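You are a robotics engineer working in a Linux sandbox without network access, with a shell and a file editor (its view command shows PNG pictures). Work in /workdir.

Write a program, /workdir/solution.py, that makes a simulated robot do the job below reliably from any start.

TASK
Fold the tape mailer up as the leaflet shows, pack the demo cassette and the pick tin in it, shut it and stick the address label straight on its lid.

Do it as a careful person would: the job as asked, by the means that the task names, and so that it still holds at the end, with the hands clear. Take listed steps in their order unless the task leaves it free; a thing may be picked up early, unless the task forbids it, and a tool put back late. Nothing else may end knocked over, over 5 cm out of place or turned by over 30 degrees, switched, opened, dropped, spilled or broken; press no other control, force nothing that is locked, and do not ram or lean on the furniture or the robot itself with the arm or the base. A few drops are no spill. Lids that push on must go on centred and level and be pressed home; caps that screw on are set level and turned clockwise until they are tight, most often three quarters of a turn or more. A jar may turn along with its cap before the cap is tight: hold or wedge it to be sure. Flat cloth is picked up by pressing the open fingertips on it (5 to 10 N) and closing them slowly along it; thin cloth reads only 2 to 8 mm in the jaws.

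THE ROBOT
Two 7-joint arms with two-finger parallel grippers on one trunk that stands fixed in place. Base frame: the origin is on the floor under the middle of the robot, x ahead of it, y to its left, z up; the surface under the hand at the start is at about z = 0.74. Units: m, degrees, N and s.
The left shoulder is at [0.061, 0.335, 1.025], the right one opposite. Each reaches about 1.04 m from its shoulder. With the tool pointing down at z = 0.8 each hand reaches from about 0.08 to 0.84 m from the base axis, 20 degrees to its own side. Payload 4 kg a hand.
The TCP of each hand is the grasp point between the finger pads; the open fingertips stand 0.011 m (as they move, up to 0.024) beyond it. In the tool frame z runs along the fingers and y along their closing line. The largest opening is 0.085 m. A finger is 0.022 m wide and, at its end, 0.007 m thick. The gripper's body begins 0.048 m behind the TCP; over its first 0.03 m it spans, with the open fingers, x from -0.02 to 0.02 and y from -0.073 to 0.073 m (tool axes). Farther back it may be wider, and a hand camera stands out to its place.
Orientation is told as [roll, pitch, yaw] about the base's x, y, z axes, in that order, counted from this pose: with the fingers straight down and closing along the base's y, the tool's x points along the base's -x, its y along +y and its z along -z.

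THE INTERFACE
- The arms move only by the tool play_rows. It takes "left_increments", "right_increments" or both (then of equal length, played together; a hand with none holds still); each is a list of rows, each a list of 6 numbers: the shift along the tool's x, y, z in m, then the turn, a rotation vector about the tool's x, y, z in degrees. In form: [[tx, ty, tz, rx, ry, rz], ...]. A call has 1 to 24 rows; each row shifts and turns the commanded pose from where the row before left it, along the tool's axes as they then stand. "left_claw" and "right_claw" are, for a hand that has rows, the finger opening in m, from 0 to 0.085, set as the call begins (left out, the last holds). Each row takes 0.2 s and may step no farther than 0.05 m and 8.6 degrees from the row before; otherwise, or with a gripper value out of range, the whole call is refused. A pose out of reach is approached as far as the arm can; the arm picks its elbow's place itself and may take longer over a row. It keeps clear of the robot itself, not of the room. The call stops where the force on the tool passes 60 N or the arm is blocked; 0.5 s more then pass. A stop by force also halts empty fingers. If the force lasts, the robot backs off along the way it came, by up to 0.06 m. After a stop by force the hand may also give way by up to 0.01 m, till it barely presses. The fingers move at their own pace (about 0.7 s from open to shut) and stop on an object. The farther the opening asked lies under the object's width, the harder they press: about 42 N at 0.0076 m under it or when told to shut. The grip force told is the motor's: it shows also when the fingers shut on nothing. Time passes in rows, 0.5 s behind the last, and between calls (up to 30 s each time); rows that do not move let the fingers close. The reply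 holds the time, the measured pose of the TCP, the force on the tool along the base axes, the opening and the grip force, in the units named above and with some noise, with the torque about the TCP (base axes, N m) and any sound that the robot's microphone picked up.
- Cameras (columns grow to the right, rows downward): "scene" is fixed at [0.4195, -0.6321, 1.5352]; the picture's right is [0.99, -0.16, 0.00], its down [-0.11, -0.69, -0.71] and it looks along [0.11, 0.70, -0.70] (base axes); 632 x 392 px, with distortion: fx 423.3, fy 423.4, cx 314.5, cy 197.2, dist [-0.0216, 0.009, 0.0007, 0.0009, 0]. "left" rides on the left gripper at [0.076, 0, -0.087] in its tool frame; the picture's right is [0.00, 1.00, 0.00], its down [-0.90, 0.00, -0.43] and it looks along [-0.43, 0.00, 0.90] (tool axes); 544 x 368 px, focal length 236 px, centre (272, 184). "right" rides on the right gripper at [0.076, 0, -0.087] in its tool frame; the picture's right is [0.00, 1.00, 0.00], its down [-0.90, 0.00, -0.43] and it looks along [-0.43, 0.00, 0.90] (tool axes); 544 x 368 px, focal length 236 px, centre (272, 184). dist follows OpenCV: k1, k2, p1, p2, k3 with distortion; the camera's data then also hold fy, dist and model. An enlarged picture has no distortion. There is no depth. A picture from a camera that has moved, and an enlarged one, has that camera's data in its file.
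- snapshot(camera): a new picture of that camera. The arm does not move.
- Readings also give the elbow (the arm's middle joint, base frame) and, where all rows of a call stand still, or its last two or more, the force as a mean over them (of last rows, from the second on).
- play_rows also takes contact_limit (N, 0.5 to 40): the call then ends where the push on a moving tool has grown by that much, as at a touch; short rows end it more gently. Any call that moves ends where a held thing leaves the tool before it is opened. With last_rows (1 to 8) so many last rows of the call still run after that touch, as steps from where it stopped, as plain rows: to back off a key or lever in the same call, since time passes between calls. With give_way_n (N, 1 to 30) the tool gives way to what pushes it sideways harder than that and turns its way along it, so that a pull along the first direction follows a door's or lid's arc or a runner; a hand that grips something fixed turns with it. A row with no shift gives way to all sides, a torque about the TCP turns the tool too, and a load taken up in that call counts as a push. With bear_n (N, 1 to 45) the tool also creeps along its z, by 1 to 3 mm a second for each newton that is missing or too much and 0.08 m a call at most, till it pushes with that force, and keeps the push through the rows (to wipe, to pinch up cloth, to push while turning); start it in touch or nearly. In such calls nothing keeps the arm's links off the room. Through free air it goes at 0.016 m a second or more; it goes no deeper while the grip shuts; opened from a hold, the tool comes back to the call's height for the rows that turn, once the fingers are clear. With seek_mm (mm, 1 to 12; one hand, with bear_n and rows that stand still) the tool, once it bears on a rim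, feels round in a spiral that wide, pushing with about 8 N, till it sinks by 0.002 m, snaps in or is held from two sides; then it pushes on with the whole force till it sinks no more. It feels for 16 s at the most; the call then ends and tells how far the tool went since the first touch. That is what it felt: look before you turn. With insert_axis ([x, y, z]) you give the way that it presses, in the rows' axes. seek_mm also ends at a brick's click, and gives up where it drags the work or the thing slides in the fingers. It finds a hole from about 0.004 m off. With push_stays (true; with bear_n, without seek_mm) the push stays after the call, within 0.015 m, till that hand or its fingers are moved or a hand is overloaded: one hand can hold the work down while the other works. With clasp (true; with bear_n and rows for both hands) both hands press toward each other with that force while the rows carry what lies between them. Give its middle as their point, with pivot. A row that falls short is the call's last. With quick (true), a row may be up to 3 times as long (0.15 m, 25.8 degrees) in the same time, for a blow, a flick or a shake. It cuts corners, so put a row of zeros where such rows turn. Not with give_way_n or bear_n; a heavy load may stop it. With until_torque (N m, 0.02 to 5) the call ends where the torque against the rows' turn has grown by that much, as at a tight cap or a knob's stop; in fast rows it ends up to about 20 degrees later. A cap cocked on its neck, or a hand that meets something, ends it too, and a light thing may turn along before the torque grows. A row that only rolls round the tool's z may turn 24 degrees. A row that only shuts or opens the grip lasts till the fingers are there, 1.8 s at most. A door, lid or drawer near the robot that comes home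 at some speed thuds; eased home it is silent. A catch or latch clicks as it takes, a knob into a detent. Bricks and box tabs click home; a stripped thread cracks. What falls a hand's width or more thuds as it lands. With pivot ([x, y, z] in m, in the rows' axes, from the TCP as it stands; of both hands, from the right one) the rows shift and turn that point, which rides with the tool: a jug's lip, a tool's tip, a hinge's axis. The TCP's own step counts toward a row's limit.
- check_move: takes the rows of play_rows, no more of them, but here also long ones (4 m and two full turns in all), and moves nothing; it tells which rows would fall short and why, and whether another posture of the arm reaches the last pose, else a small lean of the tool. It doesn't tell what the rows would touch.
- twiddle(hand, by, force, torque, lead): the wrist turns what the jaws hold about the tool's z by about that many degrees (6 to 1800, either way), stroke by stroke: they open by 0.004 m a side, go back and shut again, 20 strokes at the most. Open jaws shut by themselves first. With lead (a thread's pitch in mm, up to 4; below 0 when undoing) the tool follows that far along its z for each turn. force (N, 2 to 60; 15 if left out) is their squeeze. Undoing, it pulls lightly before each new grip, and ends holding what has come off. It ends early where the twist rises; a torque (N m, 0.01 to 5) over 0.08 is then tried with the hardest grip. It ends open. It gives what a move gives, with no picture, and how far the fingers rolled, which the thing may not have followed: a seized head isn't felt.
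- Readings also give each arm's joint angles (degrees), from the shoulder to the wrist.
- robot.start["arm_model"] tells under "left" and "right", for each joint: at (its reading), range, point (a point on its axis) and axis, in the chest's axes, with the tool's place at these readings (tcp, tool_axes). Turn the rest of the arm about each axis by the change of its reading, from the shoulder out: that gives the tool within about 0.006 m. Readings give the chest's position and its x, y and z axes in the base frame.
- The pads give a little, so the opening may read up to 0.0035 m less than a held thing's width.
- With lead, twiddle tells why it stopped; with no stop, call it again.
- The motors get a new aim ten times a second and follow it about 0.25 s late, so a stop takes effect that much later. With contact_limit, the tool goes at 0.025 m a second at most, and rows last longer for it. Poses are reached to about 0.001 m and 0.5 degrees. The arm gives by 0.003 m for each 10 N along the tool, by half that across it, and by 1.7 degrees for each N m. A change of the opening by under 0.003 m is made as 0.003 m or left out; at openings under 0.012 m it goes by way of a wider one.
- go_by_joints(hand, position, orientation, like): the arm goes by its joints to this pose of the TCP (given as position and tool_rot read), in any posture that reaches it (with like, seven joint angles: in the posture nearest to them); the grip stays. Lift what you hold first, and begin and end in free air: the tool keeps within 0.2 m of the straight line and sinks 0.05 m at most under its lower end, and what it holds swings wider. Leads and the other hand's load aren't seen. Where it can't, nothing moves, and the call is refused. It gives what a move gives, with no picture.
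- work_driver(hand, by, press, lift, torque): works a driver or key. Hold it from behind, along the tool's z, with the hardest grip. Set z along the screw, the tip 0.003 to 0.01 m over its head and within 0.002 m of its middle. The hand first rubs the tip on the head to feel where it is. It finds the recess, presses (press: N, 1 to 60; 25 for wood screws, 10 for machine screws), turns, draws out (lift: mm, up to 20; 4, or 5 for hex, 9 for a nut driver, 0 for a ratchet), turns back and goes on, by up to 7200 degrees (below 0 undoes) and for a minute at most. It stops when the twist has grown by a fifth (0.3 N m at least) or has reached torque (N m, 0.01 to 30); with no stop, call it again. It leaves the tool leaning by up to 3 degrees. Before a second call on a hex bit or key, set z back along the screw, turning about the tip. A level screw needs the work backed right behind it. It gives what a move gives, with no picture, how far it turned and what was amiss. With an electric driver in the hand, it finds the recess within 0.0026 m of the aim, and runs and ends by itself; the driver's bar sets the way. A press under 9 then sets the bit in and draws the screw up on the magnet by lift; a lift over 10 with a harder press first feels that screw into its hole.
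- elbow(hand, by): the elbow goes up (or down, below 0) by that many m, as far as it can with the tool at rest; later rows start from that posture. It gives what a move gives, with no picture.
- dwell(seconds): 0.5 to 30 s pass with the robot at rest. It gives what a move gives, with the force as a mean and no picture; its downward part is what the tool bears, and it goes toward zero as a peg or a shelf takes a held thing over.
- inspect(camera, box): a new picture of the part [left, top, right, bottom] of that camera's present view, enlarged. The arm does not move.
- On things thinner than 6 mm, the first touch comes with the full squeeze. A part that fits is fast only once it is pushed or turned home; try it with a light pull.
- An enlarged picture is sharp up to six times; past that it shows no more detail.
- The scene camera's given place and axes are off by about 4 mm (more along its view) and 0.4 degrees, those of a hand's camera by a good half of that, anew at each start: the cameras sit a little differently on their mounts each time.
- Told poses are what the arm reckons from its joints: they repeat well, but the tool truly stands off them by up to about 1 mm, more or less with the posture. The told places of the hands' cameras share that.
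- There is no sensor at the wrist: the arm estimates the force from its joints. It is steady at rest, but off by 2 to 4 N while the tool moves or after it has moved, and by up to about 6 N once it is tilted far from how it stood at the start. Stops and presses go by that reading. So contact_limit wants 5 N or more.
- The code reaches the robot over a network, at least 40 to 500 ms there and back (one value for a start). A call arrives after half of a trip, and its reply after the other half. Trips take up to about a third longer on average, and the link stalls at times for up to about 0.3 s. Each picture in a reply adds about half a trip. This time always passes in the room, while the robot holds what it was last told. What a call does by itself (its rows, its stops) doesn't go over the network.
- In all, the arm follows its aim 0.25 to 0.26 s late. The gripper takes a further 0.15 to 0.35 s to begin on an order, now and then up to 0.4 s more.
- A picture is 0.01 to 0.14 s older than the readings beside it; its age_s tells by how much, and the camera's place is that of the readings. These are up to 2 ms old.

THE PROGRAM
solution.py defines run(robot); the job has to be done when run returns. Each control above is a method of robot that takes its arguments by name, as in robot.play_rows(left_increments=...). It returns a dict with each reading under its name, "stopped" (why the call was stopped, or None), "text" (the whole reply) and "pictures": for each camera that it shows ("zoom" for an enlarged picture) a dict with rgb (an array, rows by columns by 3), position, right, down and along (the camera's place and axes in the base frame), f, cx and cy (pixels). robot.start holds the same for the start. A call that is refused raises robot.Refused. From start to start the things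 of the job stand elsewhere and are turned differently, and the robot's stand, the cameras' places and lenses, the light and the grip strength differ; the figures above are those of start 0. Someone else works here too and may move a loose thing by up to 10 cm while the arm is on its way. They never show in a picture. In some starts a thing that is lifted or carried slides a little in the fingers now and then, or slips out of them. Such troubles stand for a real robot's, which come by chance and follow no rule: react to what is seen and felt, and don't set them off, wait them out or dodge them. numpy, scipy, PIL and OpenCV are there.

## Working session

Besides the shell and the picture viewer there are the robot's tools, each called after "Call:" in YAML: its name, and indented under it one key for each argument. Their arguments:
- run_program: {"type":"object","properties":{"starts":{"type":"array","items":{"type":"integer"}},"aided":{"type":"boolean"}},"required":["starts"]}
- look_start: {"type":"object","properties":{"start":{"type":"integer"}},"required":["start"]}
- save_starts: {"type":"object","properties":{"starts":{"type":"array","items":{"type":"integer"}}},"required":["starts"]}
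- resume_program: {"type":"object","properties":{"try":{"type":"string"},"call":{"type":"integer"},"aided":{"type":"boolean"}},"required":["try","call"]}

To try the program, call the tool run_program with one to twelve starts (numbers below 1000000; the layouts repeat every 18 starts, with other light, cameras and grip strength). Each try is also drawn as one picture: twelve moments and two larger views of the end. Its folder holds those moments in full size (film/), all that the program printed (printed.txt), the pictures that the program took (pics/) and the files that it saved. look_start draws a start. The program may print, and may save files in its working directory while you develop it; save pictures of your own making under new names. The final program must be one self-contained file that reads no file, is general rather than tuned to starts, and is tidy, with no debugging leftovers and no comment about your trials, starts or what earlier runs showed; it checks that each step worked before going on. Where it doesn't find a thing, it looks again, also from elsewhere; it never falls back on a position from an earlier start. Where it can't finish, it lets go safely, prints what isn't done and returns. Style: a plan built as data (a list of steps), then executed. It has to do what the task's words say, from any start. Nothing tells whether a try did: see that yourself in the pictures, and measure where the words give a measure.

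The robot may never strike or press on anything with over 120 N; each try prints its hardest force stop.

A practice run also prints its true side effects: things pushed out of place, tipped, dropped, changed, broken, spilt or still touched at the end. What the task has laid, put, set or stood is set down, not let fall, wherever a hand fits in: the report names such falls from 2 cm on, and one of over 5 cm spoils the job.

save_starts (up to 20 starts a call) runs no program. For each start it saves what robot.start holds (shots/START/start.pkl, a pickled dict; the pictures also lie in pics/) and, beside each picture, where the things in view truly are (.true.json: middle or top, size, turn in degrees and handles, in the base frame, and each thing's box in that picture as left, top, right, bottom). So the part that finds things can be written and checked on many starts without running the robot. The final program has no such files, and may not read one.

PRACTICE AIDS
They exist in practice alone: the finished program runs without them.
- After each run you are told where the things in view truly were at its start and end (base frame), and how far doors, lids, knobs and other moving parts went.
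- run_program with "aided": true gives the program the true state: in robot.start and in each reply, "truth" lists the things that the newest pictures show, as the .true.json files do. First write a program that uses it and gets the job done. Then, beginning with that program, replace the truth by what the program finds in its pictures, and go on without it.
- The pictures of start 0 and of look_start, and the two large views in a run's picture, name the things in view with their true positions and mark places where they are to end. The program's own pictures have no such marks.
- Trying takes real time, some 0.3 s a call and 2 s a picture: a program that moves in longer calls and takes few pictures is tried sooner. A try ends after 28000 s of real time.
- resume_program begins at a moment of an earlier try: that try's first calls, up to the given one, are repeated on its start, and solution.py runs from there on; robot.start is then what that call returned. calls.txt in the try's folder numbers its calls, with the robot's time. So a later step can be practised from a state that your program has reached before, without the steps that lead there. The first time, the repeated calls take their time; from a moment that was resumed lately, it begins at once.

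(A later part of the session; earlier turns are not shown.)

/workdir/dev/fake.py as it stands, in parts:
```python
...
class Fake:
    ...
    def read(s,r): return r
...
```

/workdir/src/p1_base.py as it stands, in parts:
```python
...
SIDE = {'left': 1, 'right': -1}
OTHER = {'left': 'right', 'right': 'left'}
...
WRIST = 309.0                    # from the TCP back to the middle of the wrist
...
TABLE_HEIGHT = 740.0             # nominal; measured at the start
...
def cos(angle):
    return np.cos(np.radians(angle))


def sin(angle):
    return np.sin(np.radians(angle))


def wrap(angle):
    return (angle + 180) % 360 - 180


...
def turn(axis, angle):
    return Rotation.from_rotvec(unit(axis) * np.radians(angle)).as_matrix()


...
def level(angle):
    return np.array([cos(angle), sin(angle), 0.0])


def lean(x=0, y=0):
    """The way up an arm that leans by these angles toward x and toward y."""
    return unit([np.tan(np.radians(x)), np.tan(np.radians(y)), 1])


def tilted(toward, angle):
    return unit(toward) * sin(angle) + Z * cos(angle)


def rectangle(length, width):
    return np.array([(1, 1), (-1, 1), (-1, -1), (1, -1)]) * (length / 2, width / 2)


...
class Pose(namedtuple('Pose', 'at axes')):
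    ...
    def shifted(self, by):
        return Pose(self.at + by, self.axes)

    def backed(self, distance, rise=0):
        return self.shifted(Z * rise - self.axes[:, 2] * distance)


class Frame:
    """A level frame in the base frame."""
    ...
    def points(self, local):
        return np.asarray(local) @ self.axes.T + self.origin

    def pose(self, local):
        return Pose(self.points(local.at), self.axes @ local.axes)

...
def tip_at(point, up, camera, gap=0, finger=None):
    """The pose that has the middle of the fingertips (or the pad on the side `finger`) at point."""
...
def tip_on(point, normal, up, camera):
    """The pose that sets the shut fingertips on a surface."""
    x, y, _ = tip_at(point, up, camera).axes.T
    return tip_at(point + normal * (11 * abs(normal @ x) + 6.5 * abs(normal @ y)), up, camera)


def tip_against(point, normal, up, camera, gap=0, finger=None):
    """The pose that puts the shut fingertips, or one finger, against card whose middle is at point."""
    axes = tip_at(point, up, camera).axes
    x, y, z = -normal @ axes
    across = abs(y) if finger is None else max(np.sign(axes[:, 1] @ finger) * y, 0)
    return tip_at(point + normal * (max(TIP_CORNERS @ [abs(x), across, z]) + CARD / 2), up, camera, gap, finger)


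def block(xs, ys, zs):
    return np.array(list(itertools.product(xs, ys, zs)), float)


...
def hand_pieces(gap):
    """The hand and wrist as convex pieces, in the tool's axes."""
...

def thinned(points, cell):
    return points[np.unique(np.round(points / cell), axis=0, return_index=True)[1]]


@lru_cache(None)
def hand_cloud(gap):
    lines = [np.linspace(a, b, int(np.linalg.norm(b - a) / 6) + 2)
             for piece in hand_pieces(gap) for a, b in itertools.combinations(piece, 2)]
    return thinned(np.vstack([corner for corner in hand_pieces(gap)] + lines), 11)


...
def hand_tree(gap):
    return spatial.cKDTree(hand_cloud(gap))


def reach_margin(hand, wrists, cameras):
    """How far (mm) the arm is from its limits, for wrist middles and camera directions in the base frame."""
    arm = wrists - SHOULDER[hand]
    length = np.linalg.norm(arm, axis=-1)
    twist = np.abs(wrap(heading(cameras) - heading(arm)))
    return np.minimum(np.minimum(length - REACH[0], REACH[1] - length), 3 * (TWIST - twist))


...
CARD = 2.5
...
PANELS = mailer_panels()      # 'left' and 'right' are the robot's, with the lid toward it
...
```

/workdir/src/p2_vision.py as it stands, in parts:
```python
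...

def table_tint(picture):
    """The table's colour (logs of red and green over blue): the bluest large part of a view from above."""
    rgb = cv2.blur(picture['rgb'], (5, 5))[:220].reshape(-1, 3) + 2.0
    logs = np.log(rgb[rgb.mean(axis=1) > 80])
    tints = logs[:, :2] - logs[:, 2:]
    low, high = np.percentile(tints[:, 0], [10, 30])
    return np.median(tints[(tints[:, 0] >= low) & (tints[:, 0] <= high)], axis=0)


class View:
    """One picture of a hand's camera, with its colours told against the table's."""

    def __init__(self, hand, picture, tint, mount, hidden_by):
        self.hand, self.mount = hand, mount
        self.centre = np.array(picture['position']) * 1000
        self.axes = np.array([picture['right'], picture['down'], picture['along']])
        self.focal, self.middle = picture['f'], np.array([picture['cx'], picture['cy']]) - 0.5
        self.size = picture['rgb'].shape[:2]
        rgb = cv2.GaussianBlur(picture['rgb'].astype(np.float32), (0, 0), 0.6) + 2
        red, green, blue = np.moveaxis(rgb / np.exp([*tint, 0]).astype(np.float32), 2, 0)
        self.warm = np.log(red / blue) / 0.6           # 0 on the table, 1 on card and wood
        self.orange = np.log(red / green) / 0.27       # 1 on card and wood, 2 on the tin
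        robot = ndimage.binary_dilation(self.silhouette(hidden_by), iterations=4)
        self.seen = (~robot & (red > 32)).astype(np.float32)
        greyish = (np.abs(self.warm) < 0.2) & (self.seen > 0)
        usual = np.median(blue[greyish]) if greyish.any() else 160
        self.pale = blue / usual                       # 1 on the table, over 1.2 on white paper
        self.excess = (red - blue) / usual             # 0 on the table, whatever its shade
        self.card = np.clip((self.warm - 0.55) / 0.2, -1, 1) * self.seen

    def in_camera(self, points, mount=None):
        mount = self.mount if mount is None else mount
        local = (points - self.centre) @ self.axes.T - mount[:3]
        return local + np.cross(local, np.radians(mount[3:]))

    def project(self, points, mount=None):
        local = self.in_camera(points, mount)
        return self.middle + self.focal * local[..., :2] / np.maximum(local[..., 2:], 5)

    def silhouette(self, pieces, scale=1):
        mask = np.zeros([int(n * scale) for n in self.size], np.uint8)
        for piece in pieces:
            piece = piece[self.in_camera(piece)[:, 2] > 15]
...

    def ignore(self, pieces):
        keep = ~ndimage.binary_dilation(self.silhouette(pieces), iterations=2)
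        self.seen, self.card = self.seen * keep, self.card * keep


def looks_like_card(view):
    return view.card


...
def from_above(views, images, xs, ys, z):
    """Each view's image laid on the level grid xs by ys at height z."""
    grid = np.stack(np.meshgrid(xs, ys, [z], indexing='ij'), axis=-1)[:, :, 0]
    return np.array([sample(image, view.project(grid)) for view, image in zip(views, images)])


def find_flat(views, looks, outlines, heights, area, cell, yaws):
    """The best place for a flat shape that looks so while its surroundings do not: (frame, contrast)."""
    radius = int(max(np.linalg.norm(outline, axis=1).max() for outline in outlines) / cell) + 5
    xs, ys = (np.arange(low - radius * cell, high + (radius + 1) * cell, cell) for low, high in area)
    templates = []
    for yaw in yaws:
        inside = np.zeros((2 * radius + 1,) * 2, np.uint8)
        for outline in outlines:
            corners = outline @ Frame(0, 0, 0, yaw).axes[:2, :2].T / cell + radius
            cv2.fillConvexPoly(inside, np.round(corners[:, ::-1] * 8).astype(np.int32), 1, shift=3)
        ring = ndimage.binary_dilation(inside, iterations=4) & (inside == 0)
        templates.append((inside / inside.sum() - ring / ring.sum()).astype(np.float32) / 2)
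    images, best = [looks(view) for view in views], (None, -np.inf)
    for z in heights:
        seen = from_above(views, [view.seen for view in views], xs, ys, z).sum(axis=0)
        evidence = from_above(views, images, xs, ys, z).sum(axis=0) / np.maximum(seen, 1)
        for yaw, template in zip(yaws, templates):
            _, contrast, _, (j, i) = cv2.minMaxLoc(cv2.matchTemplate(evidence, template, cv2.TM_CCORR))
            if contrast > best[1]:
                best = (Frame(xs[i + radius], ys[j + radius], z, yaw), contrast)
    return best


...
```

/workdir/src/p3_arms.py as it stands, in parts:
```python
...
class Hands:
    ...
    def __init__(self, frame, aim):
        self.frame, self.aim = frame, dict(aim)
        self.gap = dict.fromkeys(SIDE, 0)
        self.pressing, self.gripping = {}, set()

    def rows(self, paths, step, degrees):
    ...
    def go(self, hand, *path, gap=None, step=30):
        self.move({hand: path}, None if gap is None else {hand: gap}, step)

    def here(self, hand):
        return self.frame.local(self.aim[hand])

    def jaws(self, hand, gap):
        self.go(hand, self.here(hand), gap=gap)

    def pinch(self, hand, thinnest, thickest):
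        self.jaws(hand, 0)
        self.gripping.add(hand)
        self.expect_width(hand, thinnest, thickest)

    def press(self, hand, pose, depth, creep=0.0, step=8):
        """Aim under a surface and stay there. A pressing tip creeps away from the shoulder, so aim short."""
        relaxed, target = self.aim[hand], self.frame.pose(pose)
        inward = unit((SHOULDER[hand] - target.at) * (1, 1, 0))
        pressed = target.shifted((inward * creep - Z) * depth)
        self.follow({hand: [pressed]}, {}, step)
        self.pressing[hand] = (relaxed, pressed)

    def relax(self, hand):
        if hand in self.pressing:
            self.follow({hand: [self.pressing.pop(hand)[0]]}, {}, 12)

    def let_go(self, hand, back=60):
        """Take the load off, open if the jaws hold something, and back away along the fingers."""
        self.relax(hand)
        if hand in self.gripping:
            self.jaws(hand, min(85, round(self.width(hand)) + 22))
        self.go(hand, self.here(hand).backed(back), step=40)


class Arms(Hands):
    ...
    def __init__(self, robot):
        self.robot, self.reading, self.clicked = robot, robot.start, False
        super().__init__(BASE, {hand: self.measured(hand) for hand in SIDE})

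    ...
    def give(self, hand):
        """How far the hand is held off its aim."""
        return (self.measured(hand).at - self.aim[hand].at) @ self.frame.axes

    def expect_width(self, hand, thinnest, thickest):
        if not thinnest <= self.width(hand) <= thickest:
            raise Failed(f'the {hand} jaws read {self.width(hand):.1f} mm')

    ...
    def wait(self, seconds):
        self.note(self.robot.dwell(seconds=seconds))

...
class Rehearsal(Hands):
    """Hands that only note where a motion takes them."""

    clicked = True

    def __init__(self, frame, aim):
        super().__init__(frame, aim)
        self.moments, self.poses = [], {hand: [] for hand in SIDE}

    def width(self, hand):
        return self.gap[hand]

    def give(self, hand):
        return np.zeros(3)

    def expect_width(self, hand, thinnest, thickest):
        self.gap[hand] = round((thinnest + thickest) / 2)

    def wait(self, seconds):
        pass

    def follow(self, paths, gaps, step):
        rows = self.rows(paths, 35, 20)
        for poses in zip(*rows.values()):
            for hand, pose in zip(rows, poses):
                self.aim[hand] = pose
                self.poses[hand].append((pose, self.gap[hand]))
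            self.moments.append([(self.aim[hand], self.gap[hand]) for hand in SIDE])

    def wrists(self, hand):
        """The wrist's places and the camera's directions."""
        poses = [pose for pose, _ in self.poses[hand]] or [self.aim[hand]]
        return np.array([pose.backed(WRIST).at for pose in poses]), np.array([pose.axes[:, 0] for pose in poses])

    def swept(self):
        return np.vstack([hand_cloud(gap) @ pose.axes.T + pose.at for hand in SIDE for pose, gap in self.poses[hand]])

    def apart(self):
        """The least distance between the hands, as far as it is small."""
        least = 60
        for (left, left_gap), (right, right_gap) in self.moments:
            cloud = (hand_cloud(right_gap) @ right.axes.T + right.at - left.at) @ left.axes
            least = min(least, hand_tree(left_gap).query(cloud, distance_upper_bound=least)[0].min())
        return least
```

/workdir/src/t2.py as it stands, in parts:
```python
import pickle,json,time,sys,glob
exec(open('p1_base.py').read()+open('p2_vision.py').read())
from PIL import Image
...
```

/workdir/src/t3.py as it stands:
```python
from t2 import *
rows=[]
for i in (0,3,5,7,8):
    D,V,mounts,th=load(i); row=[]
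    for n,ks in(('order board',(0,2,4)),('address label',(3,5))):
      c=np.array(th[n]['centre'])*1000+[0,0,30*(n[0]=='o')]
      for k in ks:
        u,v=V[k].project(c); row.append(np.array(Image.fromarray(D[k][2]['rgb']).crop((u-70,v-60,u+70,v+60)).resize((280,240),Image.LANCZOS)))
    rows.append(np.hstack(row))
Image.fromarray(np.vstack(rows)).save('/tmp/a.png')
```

View /tmp/a.png

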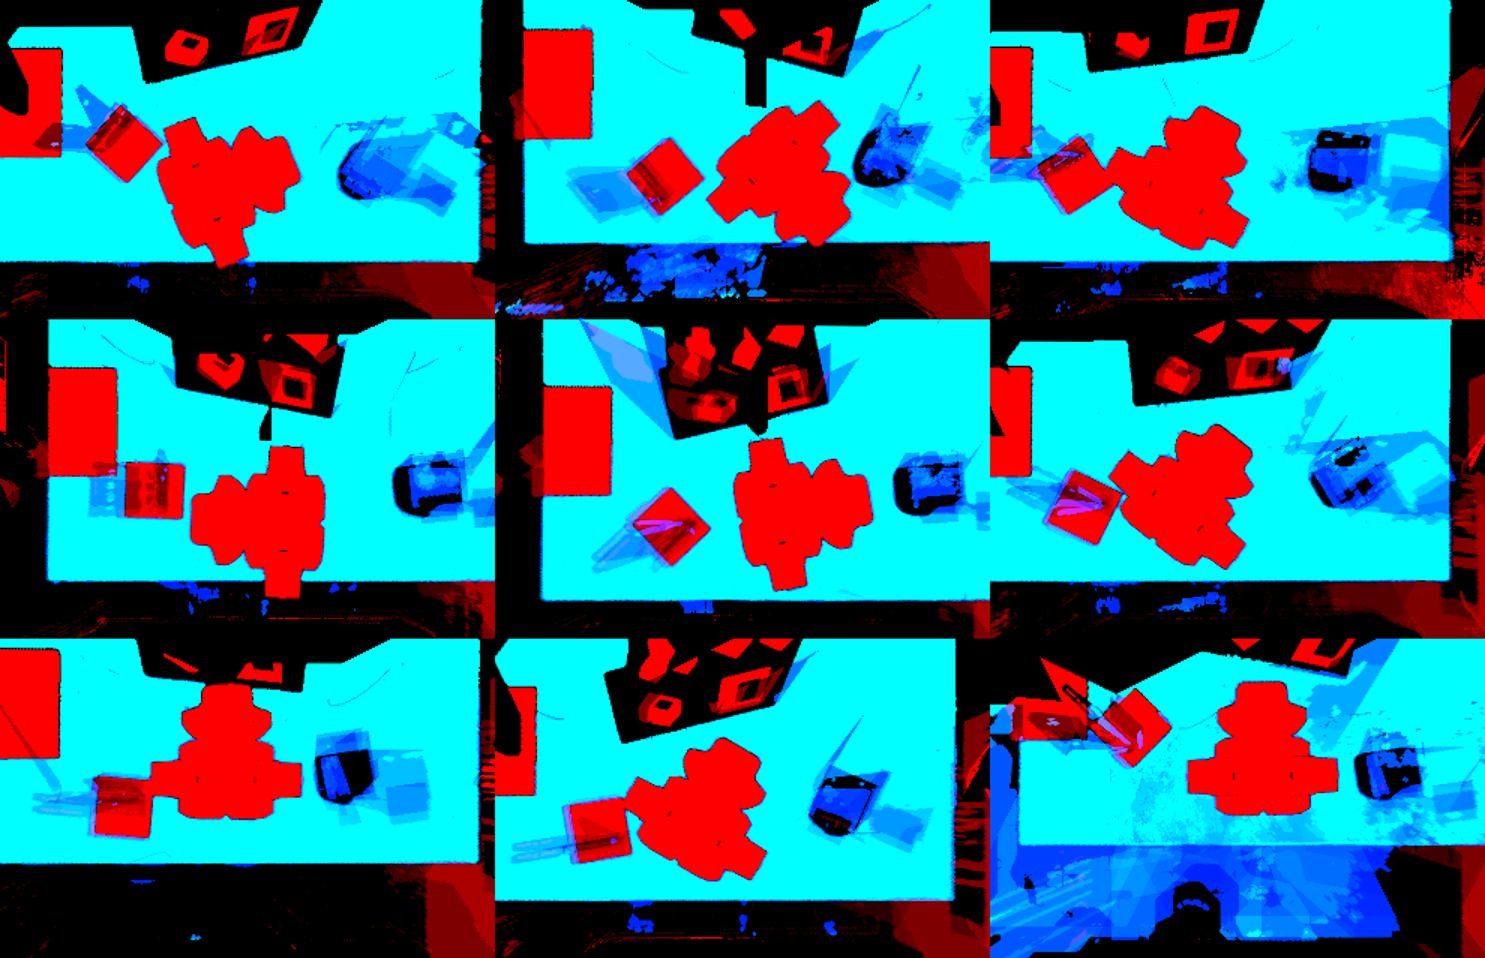

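```bash
cd /workdir/src; sed -i "s/('order board',(0,2,4))/('demo cassette',(0,2,4))/; s/+\[0,0,30\*(n\[0\]=='o')\]//" t3.py; python3 t3.py && echo ok
```

```text
ok
```

View /tmp/a.png

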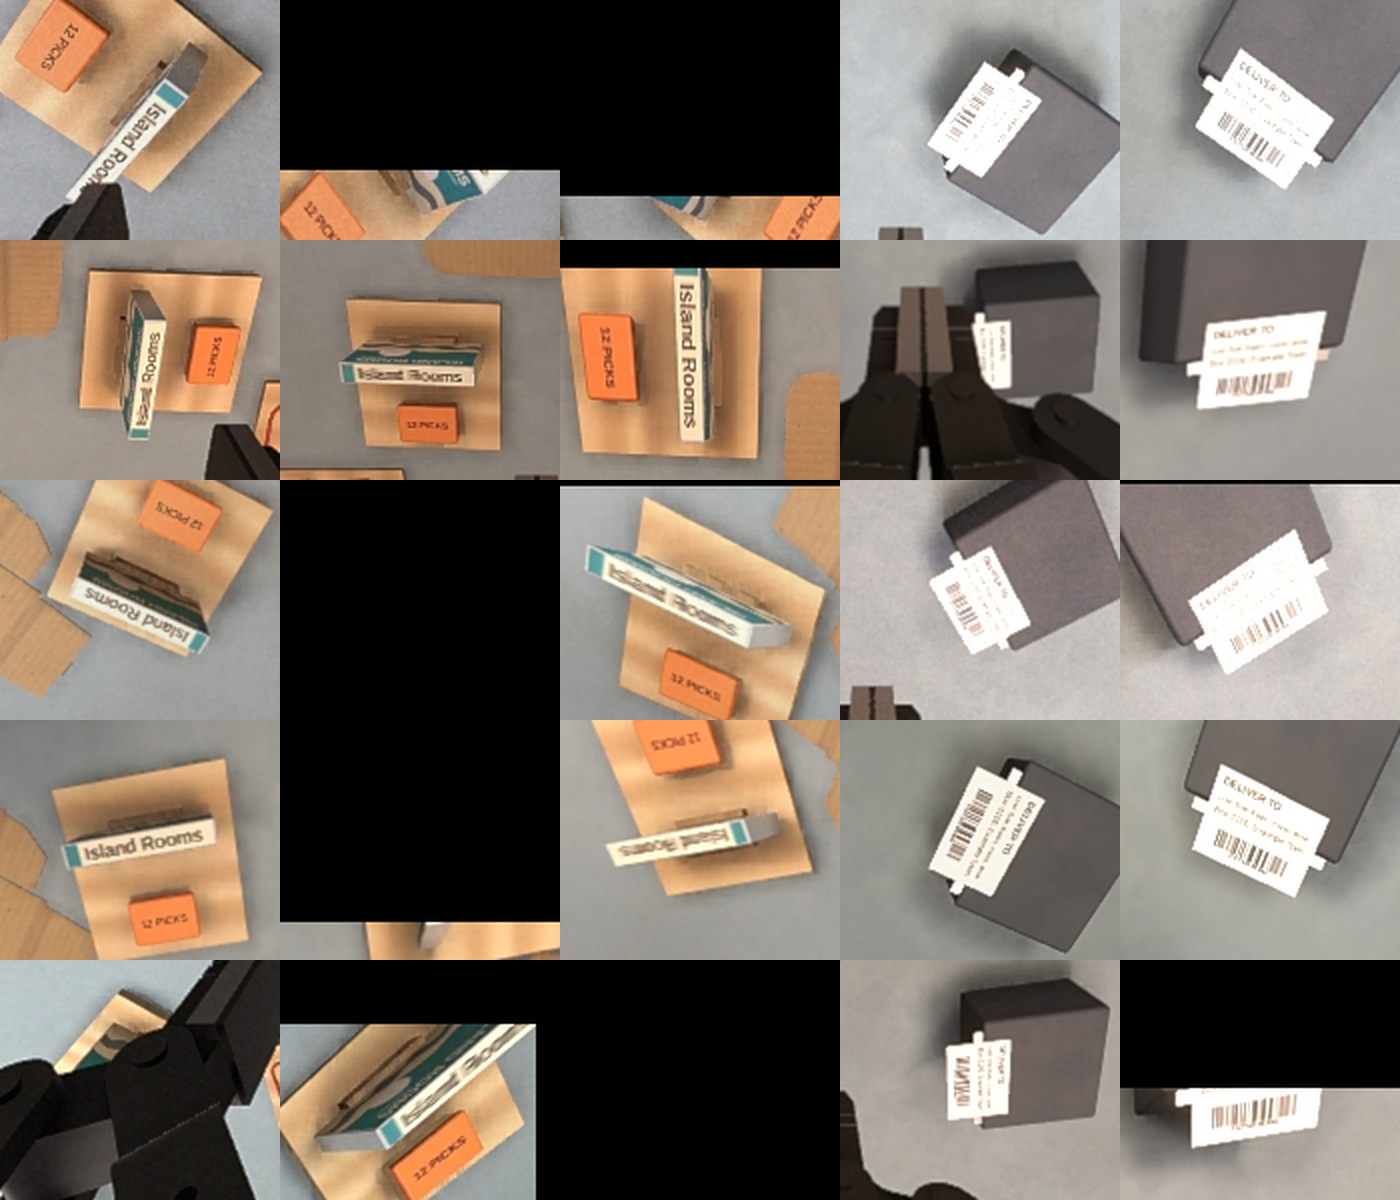

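```bash
cd /workdir/src; python3 - <<'E'
s=open('p2_vision.py').read()
a=s.index('def table_tint'); b=s.index('class View')
s=s[:a]+'''def table_tint(views):
    """The table's colour (logs of red and green over blue): the bluest large part of its middle."""
    xs, ys = np.arange(450, 720, 5), np.arange(-300, 300, 5)
    colours = np.stack([from_above(views, [view.colours[k] * view.seen for view in views], xs, ys, TABLE_HEIGHT)
                        for k in range(3)], axis=-1).reshape(-1, 3)
    logs = np.log(colours[colours.min(axis=1) > 70])
    tints = logs[:, :2] - logs[:, 2:]
    low, high = np.percentile(tints[:, 0], [10, 35])
    return np.median(tints[(tints[:, 0] >= low) & (tints[:, 0] <= high)], axis=0)


'''+s[b:]
a=s.index('class View'); b=s.index('    def in_camera')
s=s[:a]+'''class View:
    """One picture of a hand's camera. mount is that camera's shift and turn on its seat."""

    def __init__(self, hand, picture, mount, hidden_by):
        self.hand, self.mount = hand, mount
        self.centre = np.array(picture['position']) * 1000
        self.axes = np.array([picture['right'], picture['down'], picture['along']])
        self.focal, self.middle = picture['f'], np.array([picture['cx'], picture['cy']]) - 0.5
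        self.size = picture['rgb'].shape[:2]
        self.colours = np.moveaxis(cv2.GaussianBlur(picture['rgb'].astype(np.float32), (0, 0), 0.6) + 2, 2, 0)
        robot = ndimage.binary_dilation(self.silhouette(hidden_by), iterations=4)
        self.seen = (~robot & (self.colours.max(axis=0) > 32)).astype(np.float32)

    def balance(self, tint):
        """Tell the colours against the table's."""
        red, green, blue = self.colours / np.exp([*tint, 0]).astype(np.float32)[:, None, None]
        self.warm = np.log(red / blue) / 0.6           # 0 on the table, 1 on card and wood
        self.orange = np.log(red / green) / 0.27       # 1 on card and wood, 2 on the tin
        greyish = (np.abs(self.warm) < 0.2) & (self.seen > 0)
        usual = min(np.percentile(blue[greyish], 60), 205) if greyish.any() else 160
        self.pale = blue / usual                       # 1 on the table, over 1.2 on white paper
        self.excess = (red - blue) / usual             # 0 on the table, whatever its shade
        self.card = np.clip((self.warm - 0.55) / 0.2, -1, 1) * self.seen
        return self

'''+s[b:]
a=s.index('    def ignore'); b=s.index('def looks_like_card')
s=s[:a].rstrip()+'\n\n\n'+s[b:]
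s=s.replace('''def find_flat(''','''def mean_from_above(views, looks, xs, ys, z):
    """How each cell of a level grid looks, over the views that see it, and how many do."""
    seen = from_above(views, [view.seen for view in views], xs, ys, z).sum(axis=0)
    return from_above(views, [looks(view) for view in views], xs, ys, z).sum(axis=0) / np.maximum(seen, 1), seen


def find_flat(''')
s=s.replace('''    images, best = [looks(view) for view in views], (None, -np.inf)
    for z in heights:
        seen = from_above(views, [view.seen for view in views], xs, ys, z).sum(axis=0)
        evidence = from_above(views, images, xs, ys, z).sum(axis=0) / np.maximum(seen, 1)
''','''    best = (None, -np.inf)
    for z in heights:
        evidence = mean_from_above(views, looks, xs, ys, z)[0]
''')
open('p2_vision.py','w').write(s)
s=open('p3_arms.py').read()
s=s.replace("        self.pressing, self.gripping = {}, set()\n","        self.pressing, self.gripping, self.clicked = {}, set(), False\n")
s=s.replace("self.robot, self.reading, self.clicked = robot, robot.start, False","self.robot, self.reading = robot, robot.start")
s=s.replace("    clicked = True\n\n","")
a=s.index("    def wrists(self")
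s=s[:a]+'''    def wrists(self, hand):
        """The wrist's places and the camera's directions."""
        poses = [moment[hand][0] for moment in self.moments]
        return np.array([pose.backed(WRIST).at for pose in poses]), np.array([pose.axes[:, 0] for pose in poses])

    def swept(self):
        return np.vstack([hand_cloud(gap) @ pose.axes.T + pose.at for pose, gap in self.poses])

    def apart(self):
        """The least distance between the hands, as far as it is small."""
        least = 60
        for (left, left_gap), (right, right_gap) in (moment.values() for moment in self.moments):
            cloud = (hand_cloud(right_gap) @ right.axes.T + right.at - left.at) @ left.axes
            least = min(least, hand_tree(left_gap).query(cloud, distance_upper_bound=least)[0].min())
        return least


'''
s=s.replace("self.moments, self.poses = [], {hand: [] for hand in SIDE}","self.moments, self.poses = [], []")
s=s.replace("self.poses[hand].append((pose, self.gap[hand]))","self.poses.append((pose, self.gap[hand]))")
s=s.replace("self.moments.append([(self.aim[hand], self.gap[hand]) for hand in SIDE])","self.moments.append({hand: (self.aim[hand], self.gap[hand]) for hand in SIDE})")
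open('p3_arms.py','w').write(s)
s=open('p1_base.py').read()
s=s.replace("return thinned(np.vstack([corner for corner in hand_pieces(gap)] + lines), 11)","return thinned(np.vstack(hand_pieces(gap) + lines), 16)")
s=s.replace('''def thinned(points, cell):
    return points[np.unique(np.round(points / cell), axis=0, return_index=True)[1]]
''','''def thinned(points, cell):
    """The first point in each cell."""
    return points[np.unique(np.round(points / cell) @ (1, 1e3, 1e6), return_index=True)[1]]
''')
open('p1_base.py','w').write(s)
E
cat > p4_room.py <<'E'
# ----------------------------------------------------------------------------------------- room

def dread(margin, scale):
    """A cost that is 1 at no margin and fades as the margin grows."""
    return np.exp(np.minimum(-margin / scale, 0)) + np.maximum(-margin / scale, 0)


def underside(cloud, cell=10):
    """The lowest points of a cloud, which are all that can meet things that stand on the table."""
    cloud = cloud[cloud[:, 2] < Room.ZS[-1]]
    return thinned(cloud[np.argsort(cloud[:, 2])], (cell, cell, np.inf))


class Room:
    """Where the table ends, and how far it is from anywhere to what stands on it."""

    CELL = 6
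    XS, YS, ZS = np.arange(0, 1200, CELL), np.arange(-810, 810, CELL), np.arange(0, 330, CELL)

    def __init__(self, views, mailer, boxes):
        """boxes: (frame of the top, size) of the tall things that were made out."""
        self.table = mailer.origin[2]
        table, seen = mean_from_above(views, looks_like_table, self.XS, self.YS, self.table)
        wooden = mean_from_above(views, looks_like_card, self.XS, self.YS, self.table)[0] > 0
        blank = self.covered([mailer.points(np.pad(panel.outline, ((0, 0), (0, 1)))) for panel in PANELS.values()])
        known = (seen > 0.9) & ~ndimage.binary_dilation(blank, iterations=2)
        ahead = np.abs(self.YS) < 300
        share = (table * known)[:, ahead].sum(axis=1) / np.maximum(known[:, ahead].sum(axis=1), 1)
        rise = np.convolve(share, [1] * 6 + [-1] * 6, 'same')
        self.edge = self.XS[np.argmax(np.where((self.XS > 180) & (self.XS < mailer.origin[0]), rise, -9))] - self.CELL / 2
        taken = ndimage.binary_opening(known & (table < 0.3) & (self.XS > self.edge + 12)[:, None], iterations=1)
        tall = ndimage.binary_fill_holes(np.pad(taken & ~wooden, ((0, 1), (0, 0)), constant_values=True))[:-1]
        heights = np.maximum(2 * self.CELL * ndimage.distance_transform_edt(tall), 24 * taken)
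        for top, size in boxes:
            outline = top.points(np.pad(rectangle(*size), ((0, 0), (0, 1))))
            heights = np.maximum(heights, self.covered([outline]) * (top.origin[2] - self.table + 3))
        self.distance = (ndimage.distance_transform_edt(heights[:, :, None] <= self.ZS) - 0.5).astype(np.float32) * self.CELL

    def covered(self, outlines):
        mask = np.zeros((len(self.XS), len(self.YS)), np.uint8)
        for outline in outlines:
            cells = (outline[:, 1::-1] - (self.YS[0], self.XS[0])) / self.CELL
            cv2.fillConvexPoly(mask, np.round(cells * 8).astype(np.int32), 1, shift=3)
        return mask

    def clearance(self, cloud, yaw, xs, ys):
        """How near a cloud comes to anything, with its frame turned by yaw and set at each of xs by ys."""
        x, y, z = (cloud @ Frame(0, 0, 0, yaw).axes.T).T
        i, j, k = (np.clip(np.round((values - grid[0]) / self.CELL), 0, len(grid) - 1).astype(int) for values, grid in
                   ((np.add.outer(xs, x), self.XS), (np.add.outer(ys, y), self.YS), (z, self.ZS)))
        return self.distance[i[:, None], j[None], k].min(axis=2)

    def reach(self, hand, wrists, cameras, yaw, xs, ys):
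        axes = Frame(0, 0, 0, yaw).axes
        origins = np.stack(np.meshgrid(xs, ys, [self.table], indexing='ij'), axis=-1)
        return reach_margin(hand, wrists @ axes.T + origins, cameras @ axes.T).min(axis=2)

    def costs(self, rehearsal, card, yaws, xs, ys):
        """How awkward a rehearsed motion is with the mailer (its points: card) at each of yaws by xs by ys."""
        hands = underside(rehearsal.swept())
        footing = np.vstack([hands[hands[:, 2] < 5], block((-85, 85), (-50, 50), [0])])
        wrists = {hand: rehearsal.wrists(hand) for hand in SIDE}
        costs = []
        for yaw in yaws:
            axes = Frame(0, 0, 0, yaw).axes
            cost = dread(self.clearance(hands, yaw, xs, ys) - 6, 8) + dread(self.clearance(card, yaw, xs, ys) - 4, 6)
            cost += dread((footing @ axes[0]).min() + np.array(xs)[:, None] - self.edge - 6, 7)
            cost += dread(((wrists['left'][0] - wrists['right'][0]) @ axes[1]).min() - 100, 40)
            costs.append(cost + sum(dread(self.reach(hand, *wrists[hand], yaw, xs, ys), 14) for hand in SIDE))
        return np.array(costs)

    def route(self, start, goal, card, grip):
        """Frames along which the mailer can slide from start to goal, held at the point grip."""
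        ends = np.array([[start.yaw, *start.origin[:2]], [start.yaw + wrap(goal.yaw - start.yaw), *goal.origin[:2]]])
        path = np.linspace(*ends, 25)
        if min(self.clearance(card, yaw, [x], [y]).item() for yaw, x, y in path) < 14:
            path = self.way_round(ends, card, grip)
        travel = np.cumsum(np.linalg.norm(np.diff(path, axis=0, prepend=path[:1]) * (3, 1, 1), axis=1))
        marks = np.linspace(0, travel[-1], int(travel[-1] / 18) + 2)
        return [Frame(x, y, self.table, yaw) for yaw, x, y in zip(*(np.interp(marks, travel, part) for part in path.T))]

    def way_round(self, ends, card, grip):
        grids = ends[0, 0] + np.arange(-270, 271, 6), np.arange(330, 790, 10), np.arange(-280, 340, 10)
        yaws, xs, ys = grids
        costs = []
        for yaw in yaws[:60]:
            nearest = (card @ Frame(0, 0, 0, yaw).axes[0]).min() + xs[:, None]
            reach = np.max([self.reach(hand, [grip + Z * 333], level(-yaw), yaw, xs, ys) for hand in SIDE], axis=0)
            costs.append(1 + 40 * dread(self.clearance(card, yaw, xs, ys) - 4, 6) + np.maximum(self.edge - nearest, 0) / 60
                         + 20 * (dread(xs[:, None] - self.edge - 30, 12) + dread(nearest - 170, 12) + dread(reach, 10)))
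        costs = np.array(costs)[np.arange(len(yaws)) % 60]
        nodes = np.arange(costs.size).reshape(costs.shape)
        links = []
        for step in list(itertools.product((-1, 0, 1), repeat=3))[14:]:
            a, b = (tuple(slice(max(0, -s * d), n - max(0, s * d)) for d, n in zip(step, costs.shape)) for s in (1, -1))
            links.append([((costs[a] + costs[b]) * np.linalg.norm(np.multiply(step, (15, 10, 10)))), nodes[a], nodes[b]])
        weights, a, b = (np.concatenate([part.ravel() for part in parts]) for parts in zip(*links))

        def node(place):
            return nodes[tuple(np.abs(grid - value).argmin() for grid, value in zip(grids, place))]

        lengths, before = sparse.csgraph.dijkstra(sparse.csr_matrix((weights, (a, b)), (costs.size,) * 2), directed=False,
                                                  indices=node(ends[0]), return_predecessors=True)
        goal = min((ends[1] + (turns, 0, 0) for turns in (-360, 0, 360) if yaws[0] <= ends[1, 0] + turns <= yaws[-1]),
                   key=lambda place: lengths[node(place)])
        chain = [node(goal)]
        while before[chain[-1]] >= 0:
            chain.append(before[chain[-1]])
        path = np.column_stack([grid[index] for grid, index in zip(grids, np.unravel_index(chain[::-1], costs.shape))])
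        return np.vstack([ends[0], ndimage.gaussian_filter1d(path, 1.2, axis=0, mode='nearest')[1:-1], goal])


E
cat > p5_motions.py <<'E'
# -------------------------------------------------------------------------------------- motions
# A motion takes the hands and the mailer's folds. Card springs back, so each fold is taken well
# past its place and held there for a moment.

FRONT = -Y
LID_TOP = 56.0


def lookout(hand, back=10):
    s = SIDE[hand]
    return tip_at((150 * s, back, 200), lean(28 * s), FRONT)


class Flap(namedtuple('Flap', 'hinge out length camera')):
    """A panel that is turned up about a hinge on the table; r runs outward from the hinge."""

    def place(self, r, z):
        return self.hinge + self.out * r + Z * z

    def pad(self, r, z):
        """The open jaws, with the pad of the outer finger here."""
        return tip_at(self.place(r, z), tilted(self.out, 10), self.camera, 30, self.out)

    def tip(self, r, z, tilt=15):
        return tip_at(self.place(r, z), tilted(self.out, tilt), self.camera)

    def behind(self, r, angle):
        """The shut fingertips behind the panel when it stands at this angle."""
        if angle < 100:
            return self.tip(r * cos(angle) + 12, r * sin(angle), np.interp(angle, [50, 90], [18, 12]))
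        return tip_against(self.place(r * cos(angle), CARD / 2 + r * sin(angle)), self.out * sin(angle) - Z * cos(angle),
                           tilted(self.out, 12), self.camera)


def front_flap(x, camera):
    return Flap(np.array([x, -49, 0]), -Y, 55.3, camera)


def tuck_flap(hand):
    return Flap(np.array([12 * SIDE[hand], 198.6, 0]), Y, 49, SIDE[hand] * X)


def hover(arms, folds, hand, flap):
    arms.go(hand, flap.pad(flap.length + 7, 130), gap=30, step=45)


def hold_down(arms, folds, hand, spot, up, camera=FRONT, height=110):
    """Press the card on the table with the shut fingertips."""
    on = tip_on(np.array([*spot, CARD]), Z, up, camera)
    arms.go(hand, on.shifted(Z * height), on.shifted(Z * 8), gap=0, step=45)
    arms.press(hand, on, 13, creep=0.45)


def pry(arms, hand, flap, lifted):
    """Stand a flat panel up between the open jaws. A pad pushed against its edge lifts it by friction,
    part of the way; then the finger goes under the edge."""
    length = flap.length
    arms.go(hand, flap.pad(length + 8, 110), flap.pad(length + 8, 9), gap=30, step=45)
    if lifted < 12:
        arms.go(hand, flap.pad(length + 7, -2), step=6)
        flap = flap._replace(hinge=flap.hinge + Z * np.clip(arms.give(hand)[2] - 2.5, -2, 1))
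        arms.go(hand, flap.pad(length + 7, -0.5), flap.pad(length - 5, -0.5), step=4)
        flap = flap._replace(hinge=flap.hinge + flap.out * np.clip(arms.give(hand) @ flap.out - 3.4, -3, 3))
        arms.go(hand, *[flap.pad((length - push) * cos(angle), (length - push) * sin(angle) + min(angle / 10, 2) - 0.5)
                        for angle, push in ((2, 7), (6, 7), (10, 7), (15, 7), (21, 7), (28, 6), (35, 5), (43, 4))])
        arms.go(hand, flap.pad(length * cos(43) + 6, length * sin(43) + 3), flap.pad(length + 8, length * sin(43)))
    arms.go(hand, flap.pad(length + 8, 4),
            *[flap.pad(length * cos(angle) - depth * sin(10), CARD / 2 + length * sin(angle) - depth * cos(10))
              for angle, depth in ((16, 10), (26, 9), (36, 8), (46, 8), (55, 8), (64, 10), (72, 15), (82, 24))])


def fold_front_wall(arms, folds, hand, flap):
    if folds['front'] < 30:
        pry(arms, hand, flap, folds['front'])
    arms.go(hand, flap.pad(63, 64))
    arms.go(hand, flap.tip(72, 64), flap.tip(72, 64), flap.tip(72, 13), gap=0)
    path = [flap.behind(45, angle) for angle in (30, 45, 60, 75, 90, 102, 116, 130, 142, 153)]
    arms.go(hand, *path)
    arms.wait(4)
    arms.go(hand, *path[-3:2:-1], flap.tip(30, 48), flap.tip(30, 130))


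def lift_back_wall(arms, folds, hand):
    """Pry the tuck flap up as a handle and draw the lid and the back wall up by it."""
    s, holder, flap = SIDE[hand], OTHER[hand], tuck_flap(hand)

    def holding(angle):
        slope = 80 + 0.3 * max(0, angle - 60)
        reach = 150.3 * np.array([0, cos(angle), sin(angle)]) + 25 * np.array([0, cos(slope), sin(slope)])
        return tip_at(reach + (flap.hinge[0], 49, CARD / 2), tilted(Y, 90 - slope), flap.camera)

    pry(arms, hand, flap, folds['tuck'])
    arms.go(hand, holding(0))
    arms.pinch(hand, 1, 4.5)
    arms.relax(holder)
    arms.go(holder, arms.here(holder).shifted(Z * 30), step=45)
    hold_down(arms, folds, holder, (-115 * s, -24), lean(-45 * s), height=38)
    arms.go(hand, *map(holding, (4, 8, 14, 22, 30, 40, 50, 60, 70, 80, 90, 75, 60)))
    arms.go(hand, holding(60), holding(60), holding(60).backed(50), gap=40)


def crease_back_wall(arms, folds, hand):
    wall = Flap(49 * Y, Y, 198.6, SIDE[hand] * X)
    arms.go(hand, wall.tip(150, 205, 12), wall.tip(195, 150, 14), wall.tip(185, 70, 18), wall.tip(155, 50, 20), gap=0, step=40)
    path = [wall.behind(138, angle) for angle in (28, 40, 52, 64, 78, 90, 100, 110, 118)]
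    path += [wall.behind(r, angle) for r, angle in ((120, 124), (95, 128), (70, 130), (46, 132), (46, 142), (46, 152))]
    arms.go(hand, *path)
    arms.wait(4)
    above = wall.tip(55, 230, 12)
    arms.go(hand, *path[-2:4:-1], wall.tip(45, 140, 12), above, above.shifted(SIDE[hand] * X * 130))


def fold_ear(arms, folds, hand, wall):
    """Sweep an ear in with the fingertips, low down, so that its wall stays up."""
    s, q = SIDE[hand], 1 if wall == 'back' else -1
    if folds[f'{hand} {wall} ear'] > 70:
        return

    def behind(angle, slope, r=31):
        along, inward = np.array([0, q * cos(slope), sin(slope)]), np.array([0, -q * sin(slope), cos(slope)])
        point = (80 * s, 49 * q, CARD / 2) + along * 13 + (s * X * cos(angle) + inward * sin(angle)) * r
        return tip_against(point, s * X * sin(angle) - inward * cos(angle), lean(48 * s, -8) if q > 0 else lean(42 * s), FRONT)

    start, end = behind(-30, 86, 36), behind(60, 84)
    arms.go(hand, start.backed(60, 50), start.backed(50), start, gap=0, step=40)
    path = [behind(*place) for place in ((-10, 87, 36), (10, 90, 35), (30, 90, 33), (50, 90), (70, 89), (90, 88),
                                         (110, 86), (130, 84), (143, 82))]
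    arms.go(hand, *path)
    arms.wait(3)
    arms.go(hand, path[6], path[5], end, end.backed(50), end.backed(60, 50))


def square_walls(arms, folds, hand):
    """Nudge the front and the back wall upright again, so that the ears lie under the side's top."""
    s = SIDE[hand]
    places = [(120, -20, 90, 0), (110, -95, 80, 0), (62, -95, 42, 0), (62, -58, 42, 0), (62, -95, 44, 0), (110, -95, 80, 0),
              (150, 0, 100, -10), (150, 115, 90, -10), (95, 115, 85, -10), (95, 57, 92, -5), (95, 95, 95, -10), (160, 95, 100, -10)]
    arms.go(hand, *[tip_at((s * x, y, z), lean(42 * s, forward), FRONT) for x, y, z, forward in places], gap=0)


def roll_side(arms, folds, hand):
    """Raise a side by its inner wall and roll it over the ears, till it stands between the jaws."""
    s = SIDE[hand]
    out = s * X

    def holding(angle, slope):
        point = (s * (83.5 + 60 * cos(angle) + 35 * cos(slope)), -24, CARD / 2 + 60 * sin(angle) + 35 * sin(slope))
        return tip_at(point, tilted(out, 90 - slope), FRONT)

    def inner_pad(x, z, tilt):
        return tip_at((s * x, -2, z), tilted(out, tilt), FRONT, 45, -out)

    def over(r, angle):
        point = np.array([s * (82 + r * cos(angle)), 0, 56.7 + r * sin(angle)])
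        return tip_against(point, out * sin(angle) - Z * cos(angle), tilted(out, 45), FRONT, 45, -out)

    def outer_pad(z, tilt, gap=45):
        return tip_at((85 * s, 0, z), lean(s * tilt, (tilt - 45) / 4.5), FRONT, gap, out)

    if folds[f'{hand} outer wall'] < 25:
        pry(arms, hand, Flap(np.array([143 * s, -24, 0]), out, 55, FRONT), folds[f'{hand} wall top'] + folds[f'{hand} inner wall'])
        arms.go(hand, holding(1, 80))
        arms.pinch(hand, 1, 4.5)
        arms.go(hand, *[holding(angle, 80 + 0.3 * angle) for angle in range(10, 81, 10)])
        arms.go(hand, holding(70, 98), holding(58, 90), holding(48, 80), holding(45, 75).backed(40), gap=45)
    arms.go(hand, inner_pad(170, 115, 15), inner_pad(168, 68, 22), gap=45)
    arms.go(hand, *[inner_pad(93.5 + 95 * cos(angle), 95 * sin(angle), np.interp(angle, [45, 90], [22, 42]))
                    for angle in (54, 66, 78, 90, 100)])
    arms.go(hand, over(40, 130), over(36, 150), over(32, 170))
    arms.go(hand, outer_pad(25, 45), outer_pad(21, 35), outer_pad(19, 24))
    arms.go(hand, *[outer_pad(21, 10, 26)] * 2, gap=26)


def click_side(arms, folds, hand):
    """Squeeze a rolled side while the other hand presses on its top, till its tab clicks into the base."""
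    s, presser = SIDE[hand], OTHER[hand]

    def astride(x):
        return tip_at((s * x, -19, 37), lean(0, -31), FRONT)

    def on_top(x, z, forward=13):
        return tip_on(np.array([s * x, 13, z]), Z, lean(-48 * s, -forward), FRONT)

    arms.go(hand, tip_at((72 * s, -4, 28), lean(0, -12), FRONT), astride(71), gap=28)
    arms.go(hand, *[astride(76)] * 3, gap=15)
    if presser in arms.gripping:
        arms.let_go(presser, 50)
        arms.go(presser, tip_on(np.array([-40 * s, 0, 100]), Z, lean(-30 * s, -20), FRONT), on_top(-10, 85, 20), gap=0, step=40)
    else:
        arms.relax(presser)
        arms.go(presser, on_top(-10, 50, 15), step=40)
    arms.go(presser, on_top(40, 76, 17), on_top(85.5, 72), on_top(85.5, 66), step=40)
    arms.clicked = False
    for x in (85.5, 84, 82.5, 86.5):
        arms.go(presser, on_top(x, 65))
        arms.press(presser, on_top(x, 59), 15, creep=0.35, step=5)
        for middle, gap in ((78.5, 5), (77, 14), (78.5, 5), (78, 22), (77, 13)):
            if not arms.clicked:
                arms.go(hand, *[astride(middle)] * 3, gap=gap)
        arms.relax(presser)
        if arms.clicked:
            break
    arms.go(presser, on_top(x, 68), on_top(60, 70, 17), on_top(0, 80, 24), on_top(-80, 100, 24))
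    arms.go(hand, *[astride(80)] * 3, astride(80).backed(70), gap=25)


Grip = namedtuple('Grip', 'hand way_in gap widths')


def front_wall_grips(folds):
    y = -49 - 35 * cos(folds['front'])
    return [Grip(hand, [tip_at((24, *place), Z, camera) for place in ((y - 25, 150), (y - 25, 70), (y - 3, 66), (y + 2, 26), (-49, 26))],
                 35, (1, 4.5)) for hand in SIDE for camera in (X, -X)]


def side_wall_grip(hand):
    astride = tip_at((80.4 * SIDE[hand], -14, 33), lean(0, -16), FRONT)
    return Grip(hand, [astride.backed(90), astride.backed(35), astride], 32, (7.5, 13))


def take(arms, grip):
    arms.go(grip.hand, *grip.way_in, gap=grip.gap, step=40)
    arms.pinch(grip.hand, *grip.widths)


def hold_side_wall(arms, folds, hand):
    take(arms, side_wall_grip(hand))
    arms.press(hand, arms.here(hand), 6, step=5)


def lay_cassette(arms, folds, hand, camera):
    """The fingers do not fit beside a flat cassette: stand it against the back wall and lower it on one pad."""
    def holding(tilt, forward=0, rise=0):
        point = (0, 45 - 8.5 * cos(tilt) - 57 * sin(tilt) - forward, CARD + 8.5 * sin(tilt) + 57 * cos(tilt) + rise)
        return tip_at(point, tilted(FRONT, tilt), camera, 17)

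    def propping(slope, depth, tilt, gap=40):
        point = (0, 45 - 17 * sin(slope) - 70 * cos(slope) + depth * sin(tilt), CARD + 70 * sin(slope) - depth * cos(tilt))
        return tip_at(point, tilted(FRONT, tilt), camera, gap, FRONT)

    arms.go(hand, holding(10, 70, 120), holding(26, 25, 75), step=40)
    arms.expect_width(hand, 14, 20)
    arms.go(hand, holding(26, 14, 35), holding(26, 3, 10))
    arms.go(hand, holding(26), step=8)
    arms.go(hand, *[propping(64, 13, 26, 17)] * 3, gap=40)
    arms.go(hand, *[propping(*place) for place in ((52, 12, 24), (42, 11, 21), (34, 10, 18), (27, 9, 16), (27, -12, 16))], step=8)
    arms.go(hand, propping(27, -100, 16), step=40)


def lay_tin(arms, folds, hand, width):
    """Set the tin on the cassette."""
    def holding(y, z):
        return tip_at((0, y, z), lean(0, -12), FRONT, width)

    arms.go(hand, holding(-40, 120), step=40)
    arms.expect_width(hand, width - 4, width + 3)
    arms.go(hand, holding(-10, 70), holding(2, 34))
    arms.go(hand, holding(2, 25.5), step=6)
    arms.jaws(hand, width + 12)
    arms.go(hand, holding(-8, 70), holding(-40, 130), step=40)


def fold_wing(arms, folds, hand):
    s = SIDE[hand]

    def behind(angle):
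        point = np.array([s * (72.5 + 33 * cos(angle)), 50.3 - 33 * sin(angle), 93])
        return tip_against(point, np.array([s * sin(angle), cos(angle), 0]), lean(45 * s, -np.interp(angle, [60, 130], [0, 16])), FRONT)

    arms.go(hand, behind(-18).backed(60, 60), behind(-18).backed(50), behind(-18), gap=0, step=40)
    arms.go(hand, *map(behind, (-5, 8, 20, 35, 50, 70, 90, 110, 130, 150)))
    arms.wait(3)
    arms.go(hand, *map(behind, (125, 100, 75)), behind(70).backed(50), behind(70).backed(60, 50))


def hold_corner(arms, folds, hand):
    """Hold the tray by the outer corner of a side wall, clear of the lid."""
    out = SIDE[hand] * X
    on = tip_at(out * 81.5 + Z * 55.5, tilted(out, 55), FRONT, 30, -out)
    arms.go(hand, on.backed(50, 30), on.shifted(Z * 8), gap=30, step=45)
    arms.press(hand, on, 11, creep=0.35, step=6)


def on_lid(x, closed, r):
    """The point r up the lid, and its outer normal, when it has closed by this angle."""
    return np.array([x, 48.4 - r * sin(closed), 56.6 + r * cos(closed)]), np.array([0, cos(closed), sin(closed)])


def on_tuck(x, closed, angle, r):
    slope = closed + angle
    return on_lid(x, closed, 95)[0] + r * np.array([0, -sin(slope), cos(slope)]), np.array([0, cos(slope), sin(slope)])


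def fold_tuck(arms, folds, hand):
    """Bend the tuck flap down by its edge; a push on its face would fold the lid instead."""
    x, closed = 10 * SIDE[hand], folds['back'] + folds['lid'] - 90

    def on_edge(angle, closed=-1, rise=0):
        return tip_at(on_tuck(x, closed, angle - closed, 48.6)[0] + Z * (rise - 1), Z, FRONT)

    start = closed + folds['tuck']
    arms.go(hand, on_edge(start, closed, 45), on_edge(start, closed, 9), gap=0, step=40)
    arms.go(hand, on_edge(start, closed), *[on_edge(angle, np.interp(angle, [start, 90], [closed, -1]))
                                            for angle in np.linspace(start + 6, 90, 6)], step=8)
    arms.go(hand, *[tip_against(*on_tuck(x, -1, angle, 40), Z, FRONT) for angle in (103, 118)], step=8)
    arms.wait(2)
    arms.go(hand, on_edge(90), on_edge(60), tip_at((x, 10, 225), Z, FRONT), step=20)


def close_lid(arms, folds, hand):
    """With one finger before the tuck flap and one behind the lid, bring the flap down inside the front wall."""
    s = SIDE[hand]
    x, camera = -15 * s, s * X

    def before_tuck(closed, angle, r, tilt, gap=40):
        return tip_against(*on_tuck(x, closed, angle, r), tilted(FRONT, tilt), camera, gap, FRONT)

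    def round_both(closed, gap, angle=116, r=35):
        (point, normal), (corner, outward) = on_tuck(x, closed, angle, r), on_lid(x, closed, 95)
        pad = point + normal * CARD / 2 - corner
        tilt = next(tilt for tilt in np.arange(-45, 50, 0.5) if (pad + gap * np.array([0, cos(tilt), sin(tilt)])) @ outward > CARD / 2)
        return before_tuck(closed, angle, r, tilt, gap)

    def behind_lid(closed, r, tilt):
        return tip_against(*on_lid(x, closed, r), tilted(FRONT, tilt), camera, 58, Y)

    start = before_tuck(0, 52, 39, -22)
    arms.go(hand, start.shifted(Z * 45), start, gap=40, step=40)
    arms.go(hand, before_tuck(1, 70, 39, -26), before_tuck(2, 86, 38, -30), before_tuck(2, 100, 37, -33),
            *[round_both(closed, 40) for closed in (2, 10, 19, 28)], step=15)
    arms.go(hand, *[round_both(closed, 49) for closed in (31, 38, 45)], gap=49, step=15)
    arms.go(hand, round_both(48, 58), round_both(55, 58, 116, 34), round_both(62, 58, 114, 33), round_both(68, 58, 111, 31),
            gap=58, step=12)
    arms.go(hand, behind_lid(70, 49, 0), behind_lid(74, 59, -10), behind_lid(81, 67, -14), behind_lid(93, 71, -14), step=15)
    arms.go(hand, behind_lid(92, 71, -14).shifted(Z * 70), step=15)


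LABEL = (80, 56)
LABEL_CORNER = np.array([28, -19, 0])
LABEL_PLACE = Frame(20, 0, LID_TOP, 180)       # as the leaflet shows it


def holding_label(pitch, roll, rise=0, gap=0, pivot=LABEL_CORNER):
    """The hand at the label's free corner, in the label's frame; it pitches about the short side and rolls about the long."""
    tipped = turn(-Y, pitch) @ turn(-X, roll)
    return tip_at(pivot + tipped @ (LABEL_CORNER - pivot) + Z * rise, tipped @ level(-8), tipped @ level(82), gap)


def lay_label(arms, folds, hand):
    """Set the label's far end on the lid, pin it there with the other hand and draw the fingers out from under it."""
    pin = OTHER[hand]

    def laying(rise):
        return LABEL_PLACE.pose(holding_label(26, 0, rise, pivot=np.array([-40, 0, 0])))

    def pinning(rise):
        return tip_on(np.array([52, 0, LID_TOP + rise]), Z, lean(25), FRONT)

    arms.go(hand, laying(50), laying(15), step=25)
    arms.go(hand, laying(-1), step=4)
    arms.go(pin, pinning(40), pinning(8), gap=0)
    arms.go(pin, pinning(-2), step=3)
    arms.jaws(hand, 14)
    arms.go(hand, laying(-1).backed(30), step=4)
    arms.go(hand, laying(30).backed(80))
    arms.go(pin, pinning(30), step=10)


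def press_label(arms, folds, hand):
    """Dab the label down all over; a wipe would drag the box."""
    dabs = [tip_on(LABEL_PLACE.points([x, y, rise]), Z, lean(8 * SIDE[hand]), FRONT)
            for x in (-28, 0, 28) for y in (0, -17, 17) for rise in (6, -3, -3, 6)]
    arms.go(hand, dabs[0].shifted(Z * 25), gap=0)
    arms.go(hand, *dabs, step=10)


E
```

```text
(no output)
```

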